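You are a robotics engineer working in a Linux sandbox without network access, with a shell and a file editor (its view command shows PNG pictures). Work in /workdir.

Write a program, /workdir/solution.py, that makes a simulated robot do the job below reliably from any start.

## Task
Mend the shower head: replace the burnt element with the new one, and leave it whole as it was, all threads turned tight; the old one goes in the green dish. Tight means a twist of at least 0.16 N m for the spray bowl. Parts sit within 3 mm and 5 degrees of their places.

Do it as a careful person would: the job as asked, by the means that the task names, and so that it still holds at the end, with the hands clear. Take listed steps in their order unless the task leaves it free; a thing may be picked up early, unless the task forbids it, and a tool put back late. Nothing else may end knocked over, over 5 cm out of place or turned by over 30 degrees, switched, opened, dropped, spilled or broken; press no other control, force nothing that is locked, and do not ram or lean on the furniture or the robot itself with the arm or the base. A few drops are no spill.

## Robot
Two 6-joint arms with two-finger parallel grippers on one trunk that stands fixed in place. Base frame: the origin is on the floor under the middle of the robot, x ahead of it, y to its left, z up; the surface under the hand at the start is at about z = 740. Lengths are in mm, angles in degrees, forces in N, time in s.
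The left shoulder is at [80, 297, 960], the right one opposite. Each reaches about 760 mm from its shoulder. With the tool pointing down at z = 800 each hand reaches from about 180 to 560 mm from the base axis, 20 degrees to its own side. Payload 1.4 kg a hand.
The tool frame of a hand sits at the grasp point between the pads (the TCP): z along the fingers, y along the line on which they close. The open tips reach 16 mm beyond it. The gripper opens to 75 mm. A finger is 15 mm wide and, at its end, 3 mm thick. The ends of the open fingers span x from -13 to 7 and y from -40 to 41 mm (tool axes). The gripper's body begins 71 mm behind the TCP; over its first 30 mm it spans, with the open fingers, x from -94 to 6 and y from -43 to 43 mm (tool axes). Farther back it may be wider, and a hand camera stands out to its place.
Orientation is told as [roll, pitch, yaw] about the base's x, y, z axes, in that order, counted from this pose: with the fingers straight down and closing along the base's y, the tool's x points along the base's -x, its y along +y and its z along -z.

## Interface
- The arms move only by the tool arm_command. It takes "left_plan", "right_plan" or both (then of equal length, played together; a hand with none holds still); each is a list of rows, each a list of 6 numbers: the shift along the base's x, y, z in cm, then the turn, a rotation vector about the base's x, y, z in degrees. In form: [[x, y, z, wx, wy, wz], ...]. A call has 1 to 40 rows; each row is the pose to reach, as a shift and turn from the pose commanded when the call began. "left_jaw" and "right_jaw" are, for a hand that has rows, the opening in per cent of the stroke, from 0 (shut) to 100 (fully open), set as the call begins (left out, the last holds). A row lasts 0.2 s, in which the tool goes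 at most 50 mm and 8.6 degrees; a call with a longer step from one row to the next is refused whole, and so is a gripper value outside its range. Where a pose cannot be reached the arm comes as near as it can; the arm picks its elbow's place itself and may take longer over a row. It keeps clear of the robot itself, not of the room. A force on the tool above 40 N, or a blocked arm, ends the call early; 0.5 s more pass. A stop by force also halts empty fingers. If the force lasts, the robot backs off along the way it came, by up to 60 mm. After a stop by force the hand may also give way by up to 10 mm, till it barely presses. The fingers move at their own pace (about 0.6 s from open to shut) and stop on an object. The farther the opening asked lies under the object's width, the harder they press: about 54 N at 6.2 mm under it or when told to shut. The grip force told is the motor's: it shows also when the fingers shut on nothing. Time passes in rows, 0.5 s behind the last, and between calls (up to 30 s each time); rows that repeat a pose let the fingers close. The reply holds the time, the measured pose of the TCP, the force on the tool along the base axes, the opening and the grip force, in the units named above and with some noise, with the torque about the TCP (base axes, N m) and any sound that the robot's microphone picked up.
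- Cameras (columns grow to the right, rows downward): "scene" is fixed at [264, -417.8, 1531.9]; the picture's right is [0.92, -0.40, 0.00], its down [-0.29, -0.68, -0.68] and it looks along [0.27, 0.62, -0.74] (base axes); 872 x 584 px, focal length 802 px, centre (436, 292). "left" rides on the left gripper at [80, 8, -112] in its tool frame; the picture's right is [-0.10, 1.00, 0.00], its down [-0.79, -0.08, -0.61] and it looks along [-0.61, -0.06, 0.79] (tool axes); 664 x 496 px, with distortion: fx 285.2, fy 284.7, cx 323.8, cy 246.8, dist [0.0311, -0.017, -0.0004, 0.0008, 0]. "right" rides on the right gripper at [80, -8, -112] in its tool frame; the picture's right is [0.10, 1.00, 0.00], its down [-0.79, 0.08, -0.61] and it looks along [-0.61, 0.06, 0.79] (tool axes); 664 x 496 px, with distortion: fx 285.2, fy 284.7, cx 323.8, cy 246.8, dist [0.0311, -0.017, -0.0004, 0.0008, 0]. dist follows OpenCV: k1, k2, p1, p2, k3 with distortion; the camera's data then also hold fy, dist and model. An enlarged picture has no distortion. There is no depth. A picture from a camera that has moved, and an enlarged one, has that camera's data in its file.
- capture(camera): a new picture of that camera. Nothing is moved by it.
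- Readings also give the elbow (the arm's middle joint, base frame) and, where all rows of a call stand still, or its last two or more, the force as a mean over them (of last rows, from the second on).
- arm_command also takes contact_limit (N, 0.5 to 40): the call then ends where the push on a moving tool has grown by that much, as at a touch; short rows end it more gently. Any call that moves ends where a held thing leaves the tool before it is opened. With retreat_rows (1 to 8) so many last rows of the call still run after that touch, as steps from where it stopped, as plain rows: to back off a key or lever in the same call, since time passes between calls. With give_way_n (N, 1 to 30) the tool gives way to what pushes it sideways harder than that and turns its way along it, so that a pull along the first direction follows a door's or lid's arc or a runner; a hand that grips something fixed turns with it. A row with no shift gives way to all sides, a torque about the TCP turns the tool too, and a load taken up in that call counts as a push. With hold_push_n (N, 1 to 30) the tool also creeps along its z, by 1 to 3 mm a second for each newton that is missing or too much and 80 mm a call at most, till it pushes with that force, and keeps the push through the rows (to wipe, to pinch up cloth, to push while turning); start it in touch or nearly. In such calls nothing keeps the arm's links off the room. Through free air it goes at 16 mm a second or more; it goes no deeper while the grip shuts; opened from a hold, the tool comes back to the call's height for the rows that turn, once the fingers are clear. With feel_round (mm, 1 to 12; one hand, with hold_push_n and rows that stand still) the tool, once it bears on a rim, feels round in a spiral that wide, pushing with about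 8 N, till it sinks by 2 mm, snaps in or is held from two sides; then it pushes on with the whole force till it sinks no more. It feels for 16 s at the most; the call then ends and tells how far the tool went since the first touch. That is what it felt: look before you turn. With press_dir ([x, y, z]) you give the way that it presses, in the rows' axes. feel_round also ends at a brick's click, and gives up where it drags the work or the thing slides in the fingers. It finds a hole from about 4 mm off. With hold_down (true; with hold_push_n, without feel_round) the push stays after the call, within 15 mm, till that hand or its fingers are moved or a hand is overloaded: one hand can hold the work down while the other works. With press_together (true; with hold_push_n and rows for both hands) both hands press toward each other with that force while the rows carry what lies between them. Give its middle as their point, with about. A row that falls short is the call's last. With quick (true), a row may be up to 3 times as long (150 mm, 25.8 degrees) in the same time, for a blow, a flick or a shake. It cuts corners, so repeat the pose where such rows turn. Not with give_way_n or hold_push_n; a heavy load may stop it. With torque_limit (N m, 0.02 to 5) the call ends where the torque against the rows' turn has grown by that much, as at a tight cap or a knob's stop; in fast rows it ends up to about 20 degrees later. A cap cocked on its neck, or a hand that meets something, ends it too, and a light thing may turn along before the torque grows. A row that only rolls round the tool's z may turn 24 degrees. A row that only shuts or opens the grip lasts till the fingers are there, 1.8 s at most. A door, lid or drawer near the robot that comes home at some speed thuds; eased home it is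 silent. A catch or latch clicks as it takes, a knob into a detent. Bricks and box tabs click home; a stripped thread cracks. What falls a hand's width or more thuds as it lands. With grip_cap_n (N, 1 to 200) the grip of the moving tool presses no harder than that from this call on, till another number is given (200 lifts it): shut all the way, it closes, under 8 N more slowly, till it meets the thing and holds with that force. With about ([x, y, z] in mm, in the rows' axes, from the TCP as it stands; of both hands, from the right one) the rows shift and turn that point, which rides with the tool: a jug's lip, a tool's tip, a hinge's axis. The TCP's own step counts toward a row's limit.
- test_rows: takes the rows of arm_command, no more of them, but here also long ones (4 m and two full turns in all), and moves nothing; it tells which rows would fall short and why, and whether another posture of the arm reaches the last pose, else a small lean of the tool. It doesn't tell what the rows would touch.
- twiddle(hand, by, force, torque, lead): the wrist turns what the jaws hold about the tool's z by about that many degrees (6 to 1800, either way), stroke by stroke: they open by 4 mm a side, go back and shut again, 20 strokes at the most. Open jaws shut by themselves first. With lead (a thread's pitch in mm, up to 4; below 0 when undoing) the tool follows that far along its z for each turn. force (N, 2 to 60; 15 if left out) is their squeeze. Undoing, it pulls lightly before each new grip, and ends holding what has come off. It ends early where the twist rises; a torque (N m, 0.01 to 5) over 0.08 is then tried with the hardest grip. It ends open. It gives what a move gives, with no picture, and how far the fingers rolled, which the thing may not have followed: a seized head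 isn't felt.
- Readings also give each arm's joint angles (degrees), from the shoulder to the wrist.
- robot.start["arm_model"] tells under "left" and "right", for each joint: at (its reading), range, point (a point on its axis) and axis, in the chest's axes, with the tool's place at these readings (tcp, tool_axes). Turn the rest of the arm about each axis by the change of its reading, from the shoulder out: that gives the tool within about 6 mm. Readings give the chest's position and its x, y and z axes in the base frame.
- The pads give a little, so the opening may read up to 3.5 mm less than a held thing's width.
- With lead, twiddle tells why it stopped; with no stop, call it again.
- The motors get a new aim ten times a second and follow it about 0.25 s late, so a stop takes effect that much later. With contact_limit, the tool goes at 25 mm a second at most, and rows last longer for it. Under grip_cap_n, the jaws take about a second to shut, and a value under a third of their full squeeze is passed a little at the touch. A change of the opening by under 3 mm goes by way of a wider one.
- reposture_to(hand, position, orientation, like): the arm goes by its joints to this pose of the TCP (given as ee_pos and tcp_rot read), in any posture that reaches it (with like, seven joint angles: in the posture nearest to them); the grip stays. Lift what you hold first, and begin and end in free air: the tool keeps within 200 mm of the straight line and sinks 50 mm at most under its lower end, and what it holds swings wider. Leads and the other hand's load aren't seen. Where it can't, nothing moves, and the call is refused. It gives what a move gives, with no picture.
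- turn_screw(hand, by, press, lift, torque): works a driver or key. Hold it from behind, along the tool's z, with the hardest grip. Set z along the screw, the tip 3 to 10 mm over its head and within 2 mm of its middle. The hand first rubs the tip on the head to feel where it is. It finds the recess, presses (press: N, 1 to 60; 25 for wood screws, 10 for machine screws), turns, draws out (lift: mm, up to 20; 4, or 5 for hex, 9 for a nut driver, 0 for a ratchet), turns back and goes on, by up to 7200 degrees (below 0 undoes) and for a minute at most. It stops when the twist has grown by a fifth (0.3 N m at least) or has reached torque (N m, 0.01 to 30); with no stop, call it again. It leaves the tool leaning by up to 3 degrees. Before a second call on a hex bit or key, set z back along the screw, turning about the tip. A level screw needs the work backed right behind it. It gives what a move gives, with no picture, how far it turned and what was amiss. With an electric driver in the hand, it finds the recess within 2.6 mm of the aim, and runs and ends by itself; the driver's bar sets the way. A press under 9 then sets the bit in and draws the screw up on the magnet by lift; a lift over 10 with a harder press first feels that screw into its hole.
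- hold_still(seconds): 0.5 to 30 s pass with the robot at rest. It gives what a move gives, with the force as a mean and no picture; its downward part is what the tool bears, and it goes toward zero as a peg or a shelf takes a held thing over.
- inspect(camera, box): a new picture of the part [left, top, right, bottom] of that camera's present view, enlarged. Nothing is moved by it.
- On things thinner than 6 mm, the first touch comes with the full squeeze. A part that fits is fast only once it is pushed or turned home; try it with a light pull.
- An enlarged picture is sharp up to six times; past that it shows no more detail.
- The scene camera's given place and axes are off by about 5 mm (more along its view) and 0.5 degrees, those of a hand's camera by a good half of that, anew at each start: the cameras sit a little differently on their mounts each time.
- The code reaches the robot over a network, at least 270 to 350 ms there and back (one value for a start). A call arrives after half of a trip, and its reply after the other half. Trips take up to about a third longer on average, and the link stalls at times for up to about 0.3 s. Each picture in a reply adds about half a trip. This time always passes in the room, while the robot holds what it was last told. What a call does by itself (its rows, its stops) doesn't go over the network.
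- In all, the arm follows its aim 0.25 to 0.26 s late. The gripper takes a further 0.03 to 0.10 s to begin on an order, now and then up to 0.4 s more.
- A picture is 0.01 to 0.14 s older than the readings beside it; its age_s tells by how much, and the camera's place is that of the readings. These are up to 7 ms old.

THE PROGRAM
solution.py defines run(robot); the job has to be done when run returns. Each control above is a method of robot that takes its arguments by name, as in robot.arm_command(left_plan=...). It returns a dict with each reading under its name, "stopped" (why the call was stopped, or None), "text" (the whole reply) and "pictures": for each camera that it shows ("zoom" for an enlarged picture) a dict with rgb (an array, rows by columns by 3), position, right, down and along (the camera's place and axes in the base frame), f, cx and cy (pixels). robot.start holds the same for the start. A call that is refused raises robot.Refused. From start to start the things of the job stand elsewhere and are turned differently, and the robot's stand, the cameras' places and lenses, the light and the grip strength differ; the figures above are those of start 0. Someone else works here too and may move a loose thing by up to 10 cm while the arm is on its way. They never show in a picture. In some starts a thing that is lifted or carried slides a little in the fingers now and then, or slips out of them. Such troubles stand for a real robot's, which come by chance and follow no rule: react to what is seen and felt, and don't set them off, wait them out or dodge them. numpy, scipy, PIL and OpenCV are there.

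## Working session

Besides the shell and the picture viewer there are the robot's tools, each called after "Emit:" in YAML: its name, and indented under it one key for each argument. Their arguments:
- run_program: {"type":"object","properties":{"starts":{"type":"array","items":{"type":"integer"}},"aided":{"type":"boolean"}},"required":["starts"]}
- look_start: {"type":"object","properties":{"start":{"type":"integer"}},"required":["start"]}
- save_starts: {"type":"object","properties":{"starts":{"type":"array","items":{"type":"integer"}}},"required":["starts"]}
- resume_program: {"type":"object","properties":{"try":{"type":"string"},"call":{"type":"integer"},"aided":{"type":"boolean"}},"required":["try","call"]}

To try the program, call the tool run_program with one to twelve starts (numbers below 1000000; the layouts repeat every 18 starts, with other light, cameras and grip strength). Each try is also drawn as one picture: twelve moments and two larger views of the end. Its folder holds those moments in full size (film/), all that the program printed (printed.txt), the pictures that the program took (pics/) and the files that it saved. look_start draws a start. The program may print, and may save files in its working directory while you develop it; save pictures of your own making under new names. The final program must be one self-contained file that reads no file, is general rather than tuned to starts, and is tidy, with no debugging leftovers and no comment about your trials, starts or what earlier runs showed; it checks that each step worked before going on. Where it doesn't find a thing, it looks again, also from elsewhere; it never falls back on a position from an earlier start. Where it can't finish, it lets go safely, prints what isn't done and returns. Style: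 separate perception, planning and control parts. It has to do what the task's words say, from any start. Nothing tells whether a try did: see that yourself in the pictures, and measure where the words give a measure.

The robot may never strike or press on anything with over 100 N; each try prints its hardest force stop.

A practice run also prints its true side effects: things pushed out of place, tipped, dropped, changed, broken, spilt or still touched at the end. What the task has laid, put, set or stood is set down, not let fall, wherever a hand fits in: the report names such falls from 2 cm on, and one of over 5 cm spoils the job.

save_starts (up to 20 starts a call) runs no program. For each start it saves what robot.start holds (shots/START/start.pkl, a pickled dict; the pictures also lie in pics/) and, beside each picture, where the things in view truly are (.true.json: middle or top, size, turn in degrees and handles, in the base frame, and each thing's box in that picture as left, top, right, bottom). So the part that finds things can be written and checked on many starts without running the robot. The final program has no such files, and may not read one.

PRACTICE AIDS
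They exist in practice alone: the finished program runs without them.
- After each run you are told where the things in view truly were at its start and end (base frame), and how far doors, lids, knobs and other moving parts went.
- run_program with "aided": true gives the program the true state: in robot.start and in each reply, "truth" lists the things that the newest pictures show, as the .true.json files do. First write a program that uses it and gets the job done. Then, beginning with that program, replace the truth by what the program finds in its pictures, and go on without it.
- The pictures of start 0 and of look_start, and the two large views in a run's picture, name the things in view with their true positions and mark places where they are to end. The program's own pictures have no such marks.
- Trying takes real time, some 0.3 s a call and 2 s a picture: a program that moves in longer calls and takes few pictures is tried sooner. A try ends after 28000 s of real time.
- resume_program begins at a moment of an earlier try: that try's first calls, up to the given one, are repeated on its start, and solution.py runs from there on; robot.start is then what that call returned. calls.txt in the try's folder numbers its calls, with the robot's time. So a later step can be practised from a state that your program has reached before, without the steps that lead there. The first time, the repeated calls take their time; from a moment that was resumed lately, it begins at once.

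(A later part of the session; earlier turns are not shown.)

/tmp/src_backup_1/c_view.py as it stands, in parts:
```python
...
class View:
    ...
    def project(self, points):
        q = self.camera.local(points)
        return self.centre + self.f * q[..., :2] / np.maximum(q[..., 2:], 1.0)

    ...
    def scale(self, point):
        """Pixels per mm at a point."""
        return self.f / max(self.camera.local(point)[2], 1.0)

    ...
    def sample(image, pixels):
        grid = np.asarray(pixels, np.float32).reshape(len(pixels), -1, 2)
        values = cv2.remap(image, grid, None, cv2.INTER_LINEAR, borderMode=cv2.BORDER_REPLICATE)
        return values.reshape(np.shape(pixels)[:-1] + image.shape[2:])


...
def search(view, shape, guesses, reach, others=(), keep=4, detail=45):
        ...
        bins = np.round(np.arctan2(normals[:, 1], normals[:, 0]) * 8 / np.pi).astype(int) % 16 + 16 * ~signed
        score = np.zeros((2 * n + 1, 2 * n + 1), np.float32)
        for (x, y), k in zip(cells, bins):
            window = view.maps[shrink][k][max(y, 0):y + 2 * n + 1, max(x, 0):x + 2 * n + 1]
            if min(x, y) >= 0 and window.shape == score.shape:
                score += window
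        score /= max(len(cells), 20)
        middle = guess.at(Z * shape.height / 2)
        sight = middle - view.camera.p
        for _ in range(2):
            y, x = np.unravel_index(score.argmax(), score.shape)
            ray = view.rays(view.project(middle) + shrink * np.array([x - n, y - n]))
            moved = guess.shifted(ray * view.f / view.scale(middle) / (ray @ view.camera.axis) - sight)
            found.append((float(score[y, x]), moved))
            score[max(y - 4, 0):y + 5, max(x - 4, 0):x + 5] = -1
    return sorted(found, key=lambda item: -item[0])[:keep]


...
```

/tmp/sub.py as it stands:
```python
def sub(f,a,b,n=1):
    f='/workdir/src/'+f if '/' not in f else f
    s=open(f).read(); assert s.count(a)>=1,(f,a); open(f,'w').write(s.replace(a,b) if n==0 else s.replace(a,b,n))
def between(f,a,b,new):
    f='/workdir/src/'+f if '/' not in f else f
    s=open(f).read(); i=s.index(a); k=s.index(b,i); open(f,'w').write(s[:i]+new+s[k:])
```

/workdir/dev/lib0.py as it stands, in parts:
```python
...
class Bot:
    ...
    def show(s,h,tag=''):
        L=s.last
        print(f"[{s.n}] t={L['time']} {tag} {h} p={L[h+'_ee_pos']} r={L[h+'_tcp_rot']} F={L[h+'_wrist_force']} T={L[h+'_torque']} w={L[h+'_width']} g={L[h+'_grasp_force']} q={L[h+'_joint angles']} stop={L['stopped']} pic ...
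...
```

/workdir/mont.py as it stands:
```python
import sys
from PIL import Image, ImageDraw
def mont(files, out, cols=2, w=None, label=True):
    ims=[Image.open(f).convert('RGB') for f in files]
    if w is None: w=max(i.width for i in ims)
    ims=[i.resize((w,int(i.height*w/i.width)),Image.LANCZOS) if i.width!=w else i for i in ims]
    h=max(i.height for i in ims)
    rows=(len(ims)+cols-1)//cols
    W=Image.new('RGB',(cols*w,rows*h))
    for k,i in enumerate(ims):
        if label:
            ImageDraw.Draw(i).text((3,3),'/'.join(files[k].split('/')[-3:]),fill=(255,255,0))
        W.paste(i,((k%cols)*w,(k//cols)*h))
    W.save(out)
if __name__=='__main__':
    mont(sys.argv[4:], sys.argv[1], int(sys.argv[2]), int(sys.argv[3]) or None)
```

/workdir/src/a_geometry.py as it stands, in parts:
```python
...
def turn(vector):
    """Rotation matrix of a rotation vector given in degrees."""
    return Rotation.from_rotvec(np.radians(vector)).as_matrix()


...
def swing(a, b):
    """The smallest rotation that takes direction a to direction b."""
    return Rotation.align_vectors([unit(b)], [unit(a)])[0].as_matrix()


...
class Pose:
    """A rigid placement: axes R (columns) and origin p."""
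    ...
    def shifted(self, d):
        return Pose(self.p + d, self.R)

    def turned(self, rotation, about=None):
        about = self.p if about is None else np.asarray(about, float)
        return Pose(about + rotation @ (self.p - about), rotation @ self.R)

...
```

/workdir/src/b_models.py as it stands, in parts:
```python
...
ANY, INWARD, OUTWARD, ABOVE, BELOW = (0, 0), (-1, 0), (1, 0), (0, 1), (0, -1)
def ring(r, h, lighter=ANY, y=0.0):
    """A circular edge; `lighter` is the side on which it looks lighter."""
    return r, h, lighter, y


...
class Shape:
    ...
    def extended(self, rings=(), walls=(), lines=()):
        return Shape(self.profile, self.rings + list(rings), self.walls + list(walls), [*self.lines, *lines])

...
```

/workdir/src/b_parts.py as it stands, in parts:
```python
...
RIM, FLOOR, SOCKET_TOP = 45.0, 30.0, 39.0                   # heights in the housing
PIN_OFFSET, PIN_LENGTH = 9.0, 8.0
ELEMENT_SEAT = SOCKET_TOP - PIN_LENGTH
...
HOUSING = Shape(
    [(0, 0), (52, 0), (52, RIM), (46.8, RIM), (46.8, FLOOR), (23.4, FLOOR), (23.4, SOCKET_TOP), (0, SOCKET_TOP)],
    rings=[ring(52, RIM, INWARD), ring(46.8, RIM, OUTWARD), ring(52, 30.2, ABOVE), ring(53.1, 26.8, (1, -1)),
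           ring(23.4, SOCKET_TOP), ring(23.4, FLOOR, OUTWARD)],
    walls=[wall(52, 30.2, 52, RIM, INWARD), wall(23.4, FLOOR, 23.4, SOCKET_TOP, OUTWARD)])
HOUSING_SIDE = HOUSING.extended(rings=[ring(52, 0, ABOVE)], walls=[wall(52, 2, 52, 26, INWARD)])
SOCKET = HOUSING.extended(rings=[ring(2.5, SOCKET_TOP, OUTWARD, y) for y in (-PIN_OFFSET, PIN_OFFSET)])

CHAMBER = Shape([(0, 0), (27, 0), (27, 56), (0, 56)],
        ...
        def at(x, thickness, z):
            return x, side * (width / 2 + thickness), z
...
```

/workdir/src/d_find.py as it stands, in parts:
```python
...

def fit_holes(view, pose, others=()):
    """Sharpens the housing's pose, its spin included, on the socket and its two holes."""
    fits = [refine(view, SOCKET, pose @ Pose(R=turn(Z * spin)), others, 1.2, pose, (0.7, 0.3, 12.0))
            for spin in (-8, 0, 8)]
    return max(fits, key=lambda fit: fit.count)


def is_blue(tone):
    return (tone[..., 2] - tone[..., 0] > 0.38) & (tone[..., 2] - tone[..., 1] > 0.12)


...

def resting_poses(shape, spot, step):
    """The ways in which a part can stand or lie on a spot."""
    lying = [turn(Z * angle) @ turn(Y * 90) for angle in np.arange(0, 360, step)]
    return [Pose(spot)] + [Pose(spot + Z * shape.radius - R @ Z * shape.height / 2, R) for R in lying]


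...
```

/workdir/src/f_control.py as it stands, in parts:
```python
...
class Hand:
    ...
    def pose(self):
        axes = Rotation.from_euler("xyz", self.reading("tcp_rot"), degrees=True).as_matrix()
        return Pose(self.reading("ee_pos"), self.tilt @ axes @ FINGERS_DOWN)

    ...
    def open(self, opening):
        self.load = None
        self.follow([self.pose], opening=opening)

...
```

```bash
cd /workdir; sed -n '/##### insert_new/,/##### refit_ch/p' runs/032_start34/printed.txt | grep -v "inspect\|fit HOUS\|fit ELEM" | cut -c1-230 | head -60; echo; sed -n '/^\[133\]/,/##### insert/p' runs/032_start20/printed.txt | grep -v "inspect\|TRUE" | cut -c1-200 | head -60
```

```text
##### insert_new t=369.8 undone=900
    best_grasp ('left', 'new element', (Grasp(yaw=np.float64(-32.245229506304284), lean=np.float64(54.0), hold=None), np.float64(9.352317977304782)))
[140] t=374.9 arm_ left 21 [ 328.3 -376.3 -114.1   13.   -52.9  -86.8] {'left_jaw': 100.0} -> p=[492.7, 128.0, 845.5] r=[-0.4, -53.4, -31.9] F=[0.3, 0.2, 2.7] Tz=0.03 w=74.7 g=0.1 
[142] t=378.8 arm_ left 8 [ -0.1  -6.  -18.6   2.   -3.5   0.1] {'left_jaw': 73.33333333333333} -> p=[491.4, 118.6, 826.4] r=[4.7, -55.1, -36.6] F=[-2.0, 0.5, 1.7] Tz=0.02 w=54.7 g=0.1 
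[144] t=382.1 arm_ left 8 [  1.1   1.2 -20.    0.7  -0.8   0.6]  -> p=[492.8, 119.2, 807.3] r=[6.6, -55.3, -37.4] F=[-1.0, 0.7, 1.6] Tz=0.01 w=54.7 g=0.0 
      pins yaw=43.0 share=0.56 n=304
[147] t=386.0 arm_ left 2 [0. 0. 0. 0. 0. 0.] {'grip_cap_n': 45.0, 'left_jaw': 0.0} -> p=[494.0, 119.7, 807.6] r=[7.2, -55.5, -37.8] F=[-3.1, 0.4, 3.2] Tz=0.02 w=30.5 g=42.9 
      TRUE [('new element', [499.0, 122.0, 776.0], 136.0, 0)]
    take ('new element', 900, None)
[148] t=389.4 arm_ left 13 [-16.9 124.7  59.9  -0.   -0.  -44.5]  -> p=[478.5, 245.7, 866.8] r=[8.1, -55.2, -82.4] F=[-4.0, -2.0, 0.6] Tz=0.05 w=30.5 g=43.6 
      TRUE [('new element', [476.0, 241.0, 842.0], 92.0, 2), ('shower housing', [506.0, 239.0, 774.0], -89.0, 0)]
    see_in_housing ('new element', array([ 2.3,  1.5, 65.1]), array([0.5, 1. ]), 0.4, None)
[151] t=394.1 arm_ left 8 [-2.1 -1.  -4.8  0.   0.   0. ]  -> p=[474.8, 243.8, 863.3] r=[7.3, -55.2, -82.2] F=[0.4, 0.0, 1.8] Tz=0.06 w=30.5 g=43.7 
      TRUE [('new element', [474.0, 240.0, 839.0], 92.0, 2), ('shower housing', [506.0, 239.0, 774.0], -89.0, 0)]
    see_in_housing ('new element', array([-0.6, -0.3, 61.7]), array([0.8, 1.1]), 0.1, None)
      pins yaw=-0.4 share=0.57 n=311
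      holes p=[475.7 238.1 751.8] d=[0.  0.1 0. ] yaw=-3.1 from -1.5 share=0.91 n=744
      TRUE [('new element', [474.0, 240.0, 838.0], 92.0, 2), ('shower housing', [506.0, 239.0, 774.0], -89.0, 0)]
    see_in_housing ('new element', array([-0.9, -0.5, 61.3]), array([0.9, 1.1]), 2.7, None)
[158] t=402.9 arm_ left 8 [  0.5  -0.5 -18.2   1.1  -1.   -2.7]  -> p=[474.4, 242.4, 845.8] r=[9.0, -54.7, -86.0] F=[-1.4, -0.5, 0.9] Tz=0.0 w=30.5 g=43.4 
      TRUE [('new element', [474.0, 239.0, 821.0], 90.0, 2), ('shower housing', [506.0, 239.0, 774.0], -89.0, 0)]
    see_in_housing ('new element', array([-0.5, -1.1, 44.2]), array([-0.2,  0.6]), 0.3, None)
[161] t=407.7 arm_ left 8 [ 0.6  1.1 -1.2  0.   0.   0. ]  -> p=[474.5, 244.2, 844.1] r=[9.0, -54.7, -86.1] F=[-3.2, -1.8, 0.1] Tz=0.02 w=30.5 g=43.1 
      TRUE [('new element', [473.0, 239.0, 820.0], 89.0, 2), ('shower housing', [506.0, 239.0, 774.0], -89.0, 0)]
    see_in_housing ('new element', array([-0.8, -1.2, 42.7]), array([-0.2,  0.5]), 0.2, None)
[164] t=412.4 arm_ left 8 [0.8 1.2 0.3 0.  0.  0. ]  -> p=[476.0, 245.4, 843.7] r=[8.9, -54.6, -86.0] F=[-2.8, -1.2, 0.7] Tz=0.02 w=30.5 g=43.6 
      TRUE [('new element', [475.0, 240.0, 819.0], 89.0, 2), ('shower housing', [506.0, 239.0, 774.0], -89.0, 0)]
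    see_in_housing ('new element', array([ 0.8,  0.3, 42.3]), array([-0.1,  0.5]), 0.2, None)
[167] t=417.5 arm_ left 10 [0. 0. 0. 0. 0. 0.] {'hold_push_n': 4.0, 'press_dir': [0, 0, -1]} -> p=[477.3, 243.5, 839.5] r=[9.3, -56.0, -86.5] F=[0.6, 2.3, 6.2] Tz=0.04 w=30.5 g=43.2 
[168] t=420.3 arm_ left 10 [0. 0. 0. 0. 0. 0.] {'hold_push_n': 7.0, 'press_dir': [0, 0, -1]} -> p=[477.3, 242.8, 838.7] r=[9.6, -56.4, -86.7] F=[-3.6, 1.8, 8.2] Tz=-0.02 w=30.5 g=43.4 
[169] t=422.3 arm_ left 6 [ 0.  0. 28.  0.  0.  0.]  -> p=[478.5, 244.4, 859.5] r=[9.7, -55.3, -86.8] F=[1.0, 0.5, -2.2] Tz=-0.02 w=30.5 g=43.4 
Trouble: the new element didn't click in
[170] t=423.7 arm_ left 3 [-4.   1.1  6.1 -0.9  4.9 -0.1]  -> p=[475.1, 245.9, 867.3] r=[1.9, -55.3, -80.9] F=[-2.6, -1.6, -0.4] Tz=0.01 w=30.5 g=42.9 
      TRUE [('new element', [472.0, 240.0, 844.0], 89.0, 4), ('shower housing', [506.0, 239.0, 774.0], -89.0, 0)]
    see_in_housing ('new element', array([-4.1, -0.1, 66.7]), array([3.7, 1.7]), -0.5, None)
[173] t=428.4 arm_ left 8 [ 0.6 -1.4 -6.5  1.5 -3.8  0. ]  -> p=[472.9, 245.1, 860.4] r=[7.9, -54.2, -86.1] F=[-3.6, -0.7, 0.0] Tz=0.0 w=30.5 g=42.9 
      TRUE [('new element', [472.0, 242.0, 836.0], 89.0, 1), ('shower housing', [506.0, 239.0, 774.0], -89.0, 0)]
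    see_in_housing ('new element', array([-2.9,  2. , 59.4]), array([0.3, 0.2]), -0.7, None)
      pins yaw=-2.8 share=0.60 n=323
      holes p=[475.8 237.8 751.7] d=[-0.   0.1  0.1] yaw=0.9 from -3.1 share=0.92 n=749
      TRUE [('new element', [472.0, 242.0, 836.0], 89.0, 1), ('shower housing', [506.0, 239.0, 774.0], -89.0, 0)]
    see_in_housing ('new element', array([-2.5,  2.2, 59.4]), array([0.2, 0.2]), -3.6, None)
[180] t=436.6 arm_ left 8 [  1.9  -2.4 -16.4   0.2  -0.2   3.6]  -> p=[475.5, 241.0, 844.5] r=[8.7, -54.2, -82.9] F=[0.7, -0.2, 0.8] Tz=-0.04 w=30.5 g=43.3 
      TRUE [('new element', [475.0, 238.0, 820.0], 92.0, 1), ('shower housing', [506.0, 239.0, 774.0], -89.0, 0)]
    see_in_housing ('new element', array([ 0.8, -1.3, 42.8]), array([-0.,  0.]), 0.1, None)
[183] t=440.8 arm_ left 8 [-0.8  1.3  0.3  0.   0.   0. ]  -> p=[474.9, 243.3, 844.4] r=[7.9, -54.2, -82.0] F=[-0.7, 0.4, 1.0] Tz=0.05 w=30.5 g=43.9 
      TRUE [('new element', [474.0, 238.0, 819.0], 92.0, 1), ('shower housing', [506.0, 239.0, 774.0], -89.0, 0)]
    see_in_housing ('new element', array([-1. , -1.3, 42.4]), array([0.5, 0. ]), 0.4, None)
[186] t=445.6 arm_ left 9 [1.  1.3 0.6 0.  0.  0. ]  -> p=[475.3, 244.2, 845.4] r=[7.5, -54.2, -81.6] F=[-1.4, -1.4, 1.2] Tz=0.0 w=30.5 g=43.8 
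      TRUE [('new element', [474.0, 239.0, 821.0], 93.0, 1), ('shower housing', [506.0, 239.0, 774.0], -89.0, 0)]
    see_in_housing ('new element', array([-0.5, -0.9, 43.8]), array([0.7, 0. ]), 0.4, None)
[189] t=450.5 arm_ left 10 [0. 0. 0. 0. 0. 0.] {'hold_push_n': 4.0, 'press_dir': [0, 0, -1]} -> p=[475.7, 243.7, 832.0] r=[7.6, -54.5, -81.8] F=[-1.2, 0.6, 4.9] Tz=0.02 w=30.5 g=43.3 ['heard: snap']
      TRUE [('new element', [475.0, 239.0, 808.0], 93.0, 1), ('shower housing', [506.0, 239.0, 774.0], -89.0, 0)]
    see_in_housing ('new element', array([ 0.1, -0.5, 31.1]), array([0.4, 0.3]), 0.4, None)
[192] t=454.0 arm_ left 2 [0. 0. 0. 0. 0. 0.] {'left_jaw': 73.33333333333333} -> p=[476.0, 243.6, 830.7] r=[7.6, -54.5, -81.8] F=[-2.3, -0.7, 1.2] Tz=-0.02 w=54.6 g=0.1 
[193] t=455.4 arm_ left 3 [ 0.  0. 30.  0.  0.  0.]  -> p=[477.1, 244.2, 856.9] r=[8.2, -54.4, -82.2] F=[0.3, -0.3, -1.0] Tz=-0.05 w=54.6 g=0.0 
      TRUE [('new element', [475.0, 239.0, 808.0], 93.0, 0), ('shower housing', [506.0, 239.0, 774.0], -89.0, 0)]
    see_in_housing ('new element', array([ 0.1, -0.7, 31.2]), array([0.1, 0.2]), 0.4, None)
[196] t=459.0 hold left   {'seconds': 0.5} -> p=[477.0, 244.2, 857.2] r=[8.2, -54.4, -82.2] F=[0.7, 0.6, -1.1] Tz=-0.01 w=54.6 g=0.1 
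=== checkpoint insert_new at call 196

[133] t=362.7 arm_ left 6 [ 0.  0. 28.  0.  0.  0.]  -> p=[526.4, 242.3, 864.5] r=[2.5, -32.1, -28.7] F=[0.5, -0.1, -2.2] Tz=-0.02 w=30.5 g=42.9 ['heard: pop']
[134] t=364.5 arm_ left 5 [ 0.  0. 20.  0.  0.  0.]  -> p=[527.4, 241.8, 884.3] r=[2.5, -32.2, -28.7] F=[0.3, -0.8, -2.8] Tz=0.02 w=30.5 g=42.6 
[135] t=366.2 arm_ right 4 [ 0.  0. 45.  0.  0.  0.]  -> p=[510.4, 191.0, 798.9] r=[48.5, 4.4, -28.5] F=[5.3, 5.1, -2.9] Tz=0.0 w=0.1 g=36.4 
[136] t=374.3 arm_ right 36 [-345.4 -691.   161.1  -41.4   27.9  -29.8] {'right_jaw': 100.0} -> p=[168.6, -501.8, 961.5] r=[-0.1, -5.6, -60.3] F=[2.0, -2.4, 0.4] Tz=-0.04 w=75.2 g=0.1 
[137] t=379.0 arm_ left 19 [  -3.8 -263.4  -43.    -0.9    0.6   -7.1]  -> p=[522.7, -21.7, 848.5] r=[1.4, -32.7, -35.6] F=[-0.8, 0.8, 1.3] Tz=-0.03 w=30.5 g=42.7 
[138] capture {'camera': 'left'}
      dish [521.6 -36.3 756. ] 0.77
    see_dish (True, array([521.6, -36.3, 756. ]), None)
[139] t=382.1 arm_ left 6 [ -3.8 -13.4 -22.1   1.1  -0.1  -1.3]  -> p=[516.5, -32.2, 823.7] r=[2.1, -31.0, -36.9] F=[-4.3, 4.3, 0.3] Tz=-0.02 w=30.5 g=42.9 
[140] t=386.5 arm_ left 18 [0. 0. 0. 0. 0. 0.] {'hold_push_n': 2.0, 'press_dir': [0, 0, -1]} -> p=[517.4, -32.5, 816.0] r=[2.1, -31.2, -36.8] F=[-0.9, 2.2, 2.2] Tz=-0.03 w=30.5 g=43.1 
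[141] t=388.0 arm_ left 2 [0. 0. 0. 0. 0. 0.] {'left_jaw': 73.33333333333333} -> p=[517.1, -32.9, 816.1] r=[2.2, -31.2, -36.9] F=[-0.3, 0.3, 0.7] Tz=-0.01 w=54.8 g=0.1 
[142] t=389.9 arm_ left 5 [ 0.  0. 50.  0.  0.  0.]  -> p=[519.9, -34.7, 862.0] r=[2.2, -31.7, -37.0] F=[3.0, -1.5, -1.2] Tz=0.0 w=54.8 g=0.2 
      resting ELEMENT at [519.4 -33.8 756. ] p=[476.4 -39.  777.5] tilt=[ 55.7  -4.7 -12.7] share=0.34 n=79
[144] t=397.6 arm_ left 27 [-354.9  534.6   97.4   -8.3   28.9   94.4] {'left_jaw': 100.0} -> p=[164.1, 503.9, 962.1] r=[1.0, -5.3, 59.7] F=[2.1, 1.3, 1.5] Tz=-0.03 w=74.6 g=0.0 
[145] capture {'camera': 'scene'}
      resting ELEMENT at [432.6 233.9 752. ] p=[439.3 205.7 770.9] tilt=[-14.3  55.5  -1.1] share=0.43 n=90
      resting ELEMENT at [492.7   2.3 752. ] p=[517.9   3.4 780.1] tilt=[-40.4 -40.5  -2.9] share=0.49 n=107
      resting ELEMENT at [492.6 -26.1 752. ] p=[518.4  -1.1 779. ] tilt=[-39.3 -41.2  -6.6] share=0.55 n=122
      resting ELEMENT at [638.6 112.9 752. ] p=[618.4  92.7 761.4] tilt=[56.6  2.8  8.7] share=0.21 n=46
[150] t=415.9 arm_ left 12 [ 226.4 -173.9  -40.1   -1.    -0.3  -54.6]  -> p=[386.5, 327.3, 922.8] r=[-0.4, -4.5, 5.4] F=[-3.8, 0.2, -0.1] Tz=-0.02 w=74.6 g=0.1 
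[151] capture {'camera': 'left'}
      resting ELEMENT at [444.2 240.4 752. ] p=[468.1 224.7 767.1] tilt=[-46.4  33.6  -1.7] share=0.29 n=50
      resting ELEMENT at [511.2 106.8 752. ] p=[517.5  72.9 769.7] tilt=[-3.6 57.  -5. ] share=0.24 n=44
      resting ELEMENT at [500.4   3.2 752. ] p=[496.3  -0.4 763.8] tilt=[ 36.5 -44.1  -1.7] share=0.33 n=59
      resting ELEMENT at [500.4 -13.5 752. ] p=[495.9  -0.2 763.9] tilt=[ 36.7 -44.   -1.5] share=0.30 n=54
[156] t=432.0 arm_ left 12 [-223.2  173.2   37.7    0.6   -0.3   54.8] {'left_jaw': 100.0} -> p=[168.0, 502.5, 960.5] r=[0.1, -5.6, 59.9] F=[0.4, 0.7, 0.6] Tz=0.02 w=74.6 g=0.2 
[157] t=436.4 arm_ left 17 [ 229.4 -332.9  -38.5   -0.3    0.6  -81. ]  -> p=[395.9, 166.5, 922.4] r=[-0.7, -5.1, -20.3] F=[0.8, -1.7, 1.1] Tz=0.04 w=74.6 g=0.0 
[158] capture {'camera': 'left'}
      resting ELEMENT at [516.   84.8 752. ] p=[516.   63.5 777.1] tilt=[ 2.4 57.2  0.1] share=0.25 n=46
      resting ELEMENT at [647.3  80.5 752. ] p=[653.7  54.7 772.3] tilt=[ 5.4 56.9 -4.5] share=0.36 n=68
      resting ELEMENT at [571.9  -1.2 752. ] p=[600.1 -10.2 770.5] tilt=[-57.3  -0.6   0.5] share=0.30 n=41
      resting ELEMENT at [468.3 232.7 752. ] p=[468.3 232.7 752. ] tilt=[ 0.   0.  57.3] share=0.00 n=0
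[163] t=451.5 arm_ left 17 [-230.7  333.3   38.     0.7    0.2   80.4] {'left_jaw': 100.0} -> p=[165.6, 501.1, 958.9] r=[0.6, -4.7, 59.6] F=[2.1, 1.8, 0.6] Tz=-0.03 w=74.6 g=0.0 
[164] t=456.1 arm_ right 18 [233.3 363.7 -39.4   0.5   0.4  85.6]  -> p=[398.0, -138.9, 923.3] r=[-0.1, -5.5, 26.2] F=[-2.9, -0.5, -1.4] Tz=0.06 w=75.2 g=0.1 
[165] capture {'camera': 'right'}
      resting ELEMENT at [424.6 221.4 752. ] p=[402.5 227.2 781.3] tilt=[ 54.  -18.9  -3.9] share=0.37 n=62
      resting ELEMENT at [608.3 655.  752. ] p=[599.  645.5 773. ] tilt=[18.3 54.2 -2.5] share=0.29 n=37
      resting ELEMENT at [584.5 658.9 752. ] p=[622.2 693.7 770.2] tilt=[-54.1  18.6   3.9] share=0.40 n=53
      resting ELEMENT at [591.8  37.1 752. ] p=[606.5  56.3 770.9] tilt=[-46.4 -33.5  -2.2] share=0.20 n=35
[170] t=471.1 arm_ right 18 [-233.7 -361.5   36.4    0.3    0.5  -86.1] {'right_jaw': 100.0} -> p=[162.7, -503.2, 957.6] r=[-0.5, -4.8, -60.7] F=[1.1, -2.0, 0.6] Tz=-0.05 w=75.2 g=0.1 
[171] t=476.8 arm_ right 24 [252.2 493.5 -35.6   0.5  -0.3 100. ]  -> p=[418.6, -3.5, 924.3] r=[0.4, -5.8, 40.1] F=[-0.1, -0.9, 0.7] Tz=0.02 w=75.2 g=0.0 
[172] capture {'camera': 'right'}
      resting ELEMENT at [582.  170.4 752. ] p=[601.5 155.6 784. ] tilt=[-44.3  36.4   0.2] share=0.38 n=73
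      resting ELEMENT at [551.1 193.8 752. ] p=[521.6 177.1 758.8] tilt=[46.5 33.4  1.6] share=0.29 n=53
      resting ELEMENT at [470.7 -69.4 752. ] p=[486.9 -35.8 799.6] tilt=[-57.    0.8  -6. ] share=0.29 n=55
      resting ELEMENT at [553.  214.9 752. ] p=[538.2 214.7 751.1] tilt=[ 46.  -34.2  -0.3] share=0.28 n=47
[177] t=494.2 arm_ right 24 [-252.  -495.3   37.2   -0.4    0.2 -100.2] {'right_jaw': 100.0} -> p=[163.2, -502.9, 959.8] r=[-0.5, -4.9, -60.9] F=[0.3, -1.8, 0.7] Tz=-0.05 w=75.2 g=0.0 
[178] capture {'camera': 'scene'}
      resting ELEMENT at [432.6 233.9 752. ] p=[439.3 205.4 770.6] tilt=[-14.2  55.5  -1.2] share=0.42 n=89
      resting ELEMENT at [492.7   2.3 752. ] p=[518.    3.1 780. ] tilt=[-40.5 -40.4  -3. ] share=0.48 n=105
      resting ELEMENT at [492.2 -25.4 752. ] p=[518.6  -1.9 778.7] tilt=[-39.3 -41.1  -6.9] share=0.59 n=131
    hunt ('burnt element', array([504.1, -29.5, 768. ]), array([-39.3, -41.1,  -6.9]), None)
[182] t=506.6 hold left   {'seconds': 0.5} -> p=[165.4, 500.3, 959.1] r=[0.5, -4.7, 59.6] F=[0.2, 0.2, -0.4] Tz=-0.01 w=74.6 g=0.1 
=== checkpoint discard_burnt at call 182
##### insert_new t=506.6 undone=900
```

```bash
cd /workdir; sed -n '/##### discard/,/^\[123\]/p' runs/032_start20/printed.txt | grep -v "inspect" | cut -c1-230; for s in 30 32 27 34; do grep -A0 "hold_down\|arm_ right 4 \|arm_ left 4 .*w=0" runs/032_start$s/printed.txt | cut -c1-230 | sed 's/{.*}//'; done; python mont.py pics/m.png 3 600 runs/032_start34/fit155*holes.jpg runs/032_start34/fit177*holes.jpg runs/032_start20/fit12[4-9]*ELEMENT.jpg runs/032_start20/fit143*.jpg runs/032_start20/fit148*.jpg runs/032_start32/fit150*.jpg
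```

```text
##### discard_burnt t=317.3 undone=900
    best_grasp ('left', 'burnt element', (Grasp(yaw=np.float64(-27.376883109682232), lean=np.float64(30.0), hold=None), np.float64(10.947647432187207)))
    best_grasp ('right', 'burnt element', (Grasp(yaw=np.float64(59.16557391980086), lean=np.float64(60.0), hold=None), np.float64(-0.01654289689821553)))
[117] t=321.8 arm_ left 14 [-322.6   38.7  120.   -18.9   22.9   38. ] {'left_jaw': 100.0} -> p=[165.4, 502.4, 961.7] r=[0.0, -5.2, 60.5] F=[1.9, 0.6, 1.2] Tz=0.03 w=75.3 g=0.0 
[118] t=329.5 arm_ right 34 [336.2 695.6 -85.8  39.6 -31.4  30.8] {'right_jaw': 0.0} -> p=[497.5, 196.5, 872.8] r=[49.3, 0.8, -28.5] F=[-3.1, -2.1, 1.0] Tz=0.04 w=0.1 g=36.8 
      fit HOUSING p=[523.5 228.5 743. ] d=[ -2.8 -11.1 -14.4] tilt=[ 4.4  0.8 57.1] yaw=-0.7 share=0.87 n=392
[120] t=333.4 arm_ right 9 [ 11.1 -10.6 -50.5  -0.6   3.5  -0.3]  -> p=[510.7, 183.7, 822.7] r=[46.8, 3.0, -29.6] F=[-5.2, -3.5, 1.2] Tz=0.02 w=0.1 g=36.7 
      fit HOUSING p=[533.5 231.3 746.7] d=[-0.1  1.   0.9] tilt=[ 0.1 -0.2 57.3] yaw=-0.7 share=0.83 n=454
[122] t=336.9 arm_ right 7 [ -1.7   3.3 -15.2   0.6   0.4   0.7]  -> p=[508.9, 187.7, 807.4] r=[47.2, 3.8, -28.7] F=[-5.4, -4.2, 0.6] Tz=0.02 w=0.1 g=37.0 
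[123] t=340.8 arm_ right 15 [0. 0. 0. 0. 0. 0.] {'hold_push_n': 10.0, 'press_dir': [0, 0, -1], 'hold_down': True} -> p=[515.5, 198.8, 789.2] r=[52.3, 3.7, -27.2] F=[-5.0, -5.3, 9.4] Tz=-0.08 w=0.1 g=36.7 
[119] t=324.3 arm_ right 15 [0. 0. 0. 0. 0. 0.]  -> p=[460.5, 154.5, 796.2] r=[54.4, 1.7, -26.5] F=[-5.0, -5.6, 10.2] Tz=-0.09 w=0.0 g=41.9 
--
[129] t=345.8 arm_ right 4 [ 0.  0. 45.  0.  0.  0.]  -> p=[455.3, 146.8, 813.2] r=[50.6, 2.3, -27.9] F=[2.8, 1.7, -0.7] Tz=0.01 w=0.0 g=42.0 
[130] t=342.6 arm_ left 15 [0. 0. 0. 0. 0. 0.]  -> p=[493.1, 65.6, 803.2] r=[-56.3, 1.6, 47.1] F=[-5.4, 2.3, 10.6] Tz=0.11 w=0.2 g=11.7 
--
[142] t=369.6 arm_ left 4 [ 0.  0. 45.  0.  0.  0.]  -> p=[487.5, 70.6, 824.3] r=[-52.7, 2.4, 48.6] F=[2.6, -0.7, -2.0] Tz=-0.01 w=0.2 g=11.2 
[131] t=345.0 arm_ right 15 [0. 0. 0. 0. 0. 0.]  -> p=[451.1, 114.6, 804.4] r=[57.0, -1.9, -30.5] F=[-4.2, -4.1, 10.5] Tz=-0.12 w=0.0 g=39.1 
--
[141] t=366.4 arm_ right 4 [ 0.  0. 45.  0.  0.  0.]  -> p=[447.4, 106.2, 823.2] r=[53.0, -1.2, -31.7] F=[2.0, 2.4, -1.4] Tz=0.0 w=0.0 g=39.7 
[117] t=316.1 arm_ right 15 [0. 0. 0. 0. 0. 0.]  -> p=[451.2, 206.7, 813.9] r=[58.4, 2.6, -24.0] F=[-4.1, -5.2, 9.5] Tz=-0.12 w=0.0 g=38.1 
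--
[129] t=340.9 arm_ right 4 [ 0.  0. 45.  0.  0.  0.]  -> p=[446.8, 199.0, 826.8] r=[54.3, 3.6, -25.3] F=[1.9, 2.4, -2.6] Tz=0.0 w=0.0 g=38.7 
```

View /workdir/pics/m.png

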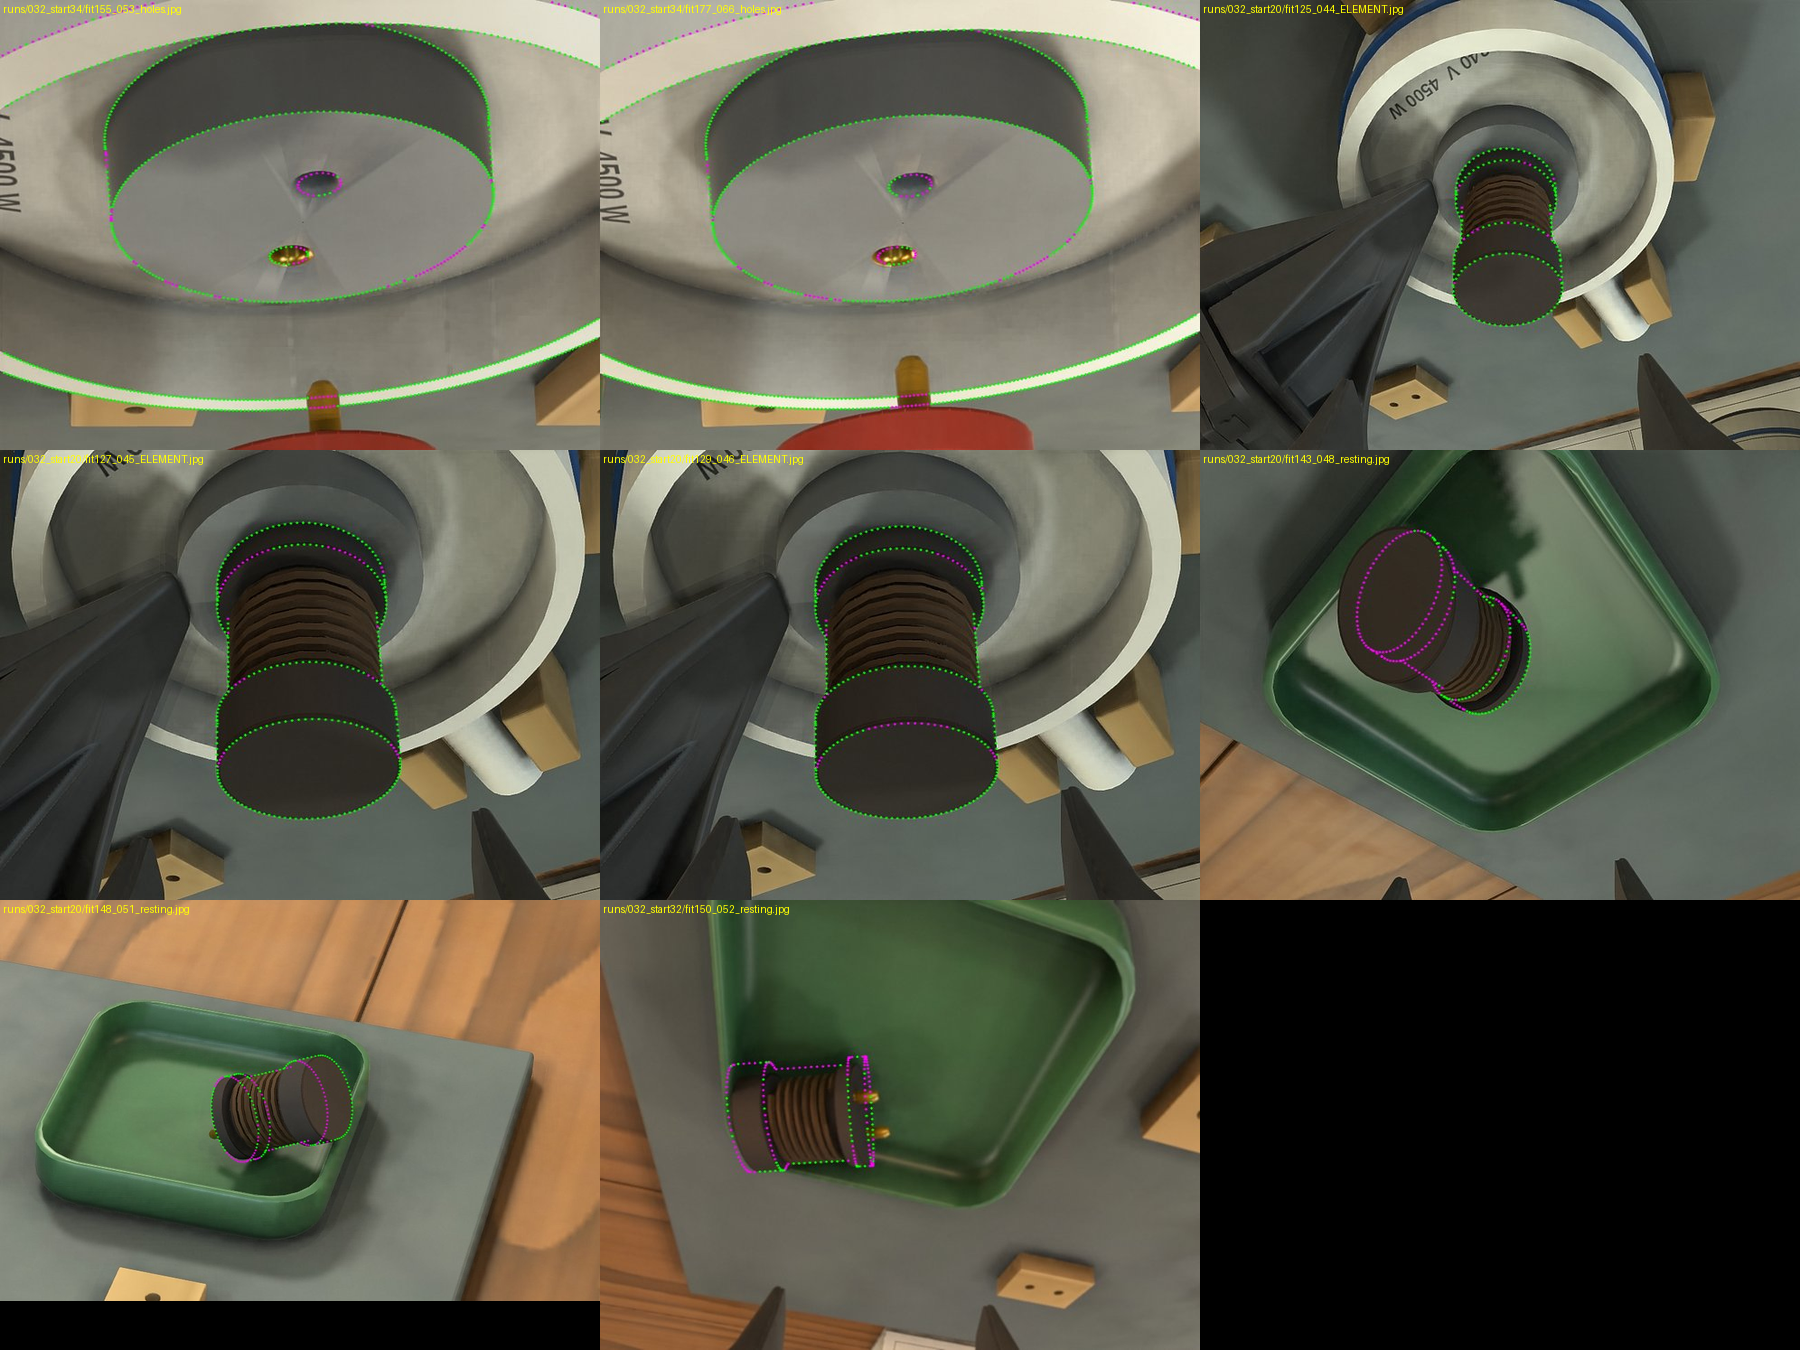

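```bash
cd /workdir; cat > /tmp/e.py <<'E'
exec(open('/tmp/sub.py').read())
# search keeps the look that matched
sub('c_view.py','''            moved = guess.shifted(ray * view.f / view.scale(middle) / (ray @ view.camera.axis) - sight)
            found.append((float(score[y, x]), moved))''','''            found.append((float(score[y, x]), guess.turned(swing(middle - view.camera.p, ray), view.camera.p)))''')
sub('c_view.py','''        sight = middle - view.camera.p
''','')
between('d_find.py','def fit_holes','def is_blue','''def fit_holes(view, pose):
    """Gives the housing's pose the spin, within 14 degrees, at which the socket's two holes show."""
    span = np.arange(-4.4, 4.5, 0.2)
    patch = np.array([[x, y, SOCKET_TOP] for x in span for y in span if np.hypot(x, y) < 4.4])
    inside = np.hypot(patch[:, 0], patch[:, 1]) < HOLE_RADIUS

    def contrast(spin, y):
        tone = view.sample(view.tone, view.project(pose.at(patch + turn(Z * spin) @ Y * y)))
        unlike = np.minimum(np.linalg.norm(tone - np.median(tone[~inside], 0), axis=1), 0.5)
        return unlike[inside].mean() - unlike[~inside].mean()
    spin = max(np.arange(-14, 14.1, 0.5), key=lambda spin: contrast(spin, PIN_OFFSET) + contrast(spin, -PIN_OFFSET))
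    return pose @ Pose(R=turn(Z * spin))


''')
sub('b_parts.py','''SOCKET = HOUSING.extended(rings=[ring(2.5, SOCKET_TOP, OUTWARD, y) for y in (-PIN_OFFSET, PIN_OFFSET)])
''','')
sub('b_parts.py','PIN_OFFSET, PIN_LENGTH = 9.0, 8.0','PIN_OFFSET, PIN_LENGTH, HOLE_RADIUS = 9.0, 8.0, 2.5')
sub('d_find.py','''def resting_poses''','''def dish_filled(view, dish):
    """Whether something dark that isn't green lies in the dish."""
    span = np.arange(-46, 47, 2.0)
    tone = view.sample(view.tone, view.project(dish.at([[x, y, 16] for x in span for y in span])))
    return np.mean((tone[:, 0] > tone[:, 1] - 0.03) & (tone[:, 1] < 4.9)) > 0.06


def resting_poses''')
E
python /tmp/e.py; grep -n "y=0.0\|, y\b\|- y\|\[0, y" src/b_models.py; cat > /tmp/t.py <<'E'
exec(open('/workdir/dev/pv.py').read())
import re
# map call number -> picture file
def picfiles(run):
    return sorted(f for f in glob.glob(f'runs/{run}/pics/*.png') if not os.path.basename(f).startswith('000'))
def pic_at(run,n):
    L=[l for l in open(f'runs/{run}/printed.txt') if re.match(r'\[\d+\] (inspect|capture)',l)]
    ns=[int(re.match(r'\[(\d+)',l)[1]) for l in L]
    return ns,picfiles(run)
ns,fs=pic_at('032_start34',0); print(len(ns),len(fs),ns[:8],fs[:8]); print(open('runs/032_start34/calls.txt').read()[:600])
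E
python /tmp/t.py
```

```text
10:def ring(r, h, lighter=ANY, y=0.0):
12:    return r, h, lighter, y
15:def wall(r0, h0, r1, h1, lighter=ANY, y=0.0):
17:    return r0, h0, r1, h1, lighter, y
45:        for r, h, (out, up), y in self.rings:
48:            found.append((r * radial + [0, y, h], np.cross(Z, radial), out * radial + up * Z))
50:        for r0, h0, r1, h1, (out, _), y in self.walls:
51:            away = np.hypot(eye[0], eye[1] - y)
55:                    a = np.arctan2(eye[1] - y, eye[0]) + side * np.arccos(cosine)
57:                    lines.append((r0 * radial + [0, y, h0], r1 * radial + [0, y, h1], out * radial))
150 150 [3, 4, 5, 6, 7, 8, 9, 12] ['runs/032_start34/pics/004_scene.png', 'runs/032_start34/pics/005_zoom.png', 'runs/032_start34/pics/006_scene.png', 'runs/032_start34/pics/007_scene.png', 'runs/032_start34/pics/008_zoom.png', 'runs/032_start34/pics/010_zoom.png', 'runs/032_start34/pics/011_zoom.png', 'runs/032_start34/pics/015_zoom.png']
1 3.5 s arm_command
2 9.6 s arm_command
3 9.9 s capture
4 10.3 s inspect
5 11.6 s capture
6 12.1 s capture
7 20.7 s inspect
8 22.3 s inspect
9 23.3 s inspect
10 25.4 s hold_still
11 31.3 s arm_command
12 31.6 s inspect
13 32.9 s inspect
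14 38.8 s arm_command
15 39.1 s inspect
16 42.7 s arm_command
17 43.0 s inspect
18 46.3 s arm_command
19 46.6 s inspect
20 50.1 s arm_command
21 50.4 s inspect
22 53.9 s arm_command
23 54.2 s inspect
24 57.6 s arm_command
25 58.0 s inspect
26 61.5 s arm_command
27 61.8 s inspect
28 69.5 s arm_command
29 69.8 s inspect
30 73.3 s arm_command
31 73.6 s inspect
32 
```

```bash
cd /workdir; ls; wc -l src/*.py; cat build.py; ls runs | tail -20
```

```text
build.py
dev
kin.py
mont.py
pics
runs
shots
solution.py
src
start0
  103 src/a_geometry.py
   85 src/b_models.py
   58 src/b_parts.py
  207 src/c_view.py
  210 src/d_find.py
  153 src/e_plan.py
  204 src/f_control.py
  334 src/g_bench.py
  485 src/h_job.py
 1839 total
"""build.py [driver.py [state file]] : concatenates the sources into solution.py"""
import sys,glob
s=''.join(open(f).read() for f in sorted(glob.glob('/workdir/src/*.py')))
if len(sys.argv)>1:
    s+=open('/workdir/dev/trace.py').read()
    if len(sys.argv)>2: s+='STATE='+open(sys.argv[2]).read()+'\n'
    s+=open(sys.argv[1]).read()
open('/workdir/solution.py','w').write(s); compile(s,'solution.py','exec')
019_start14
020_start14
021_start14
022_start14
023_start14
024_start14
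025_start14
026_start14
027_start14
028_start14
029_start14
030_start14
031_start18
031_start23
032_start20
032_start27
032_start30
032_start32
032_start34
032_start41
```

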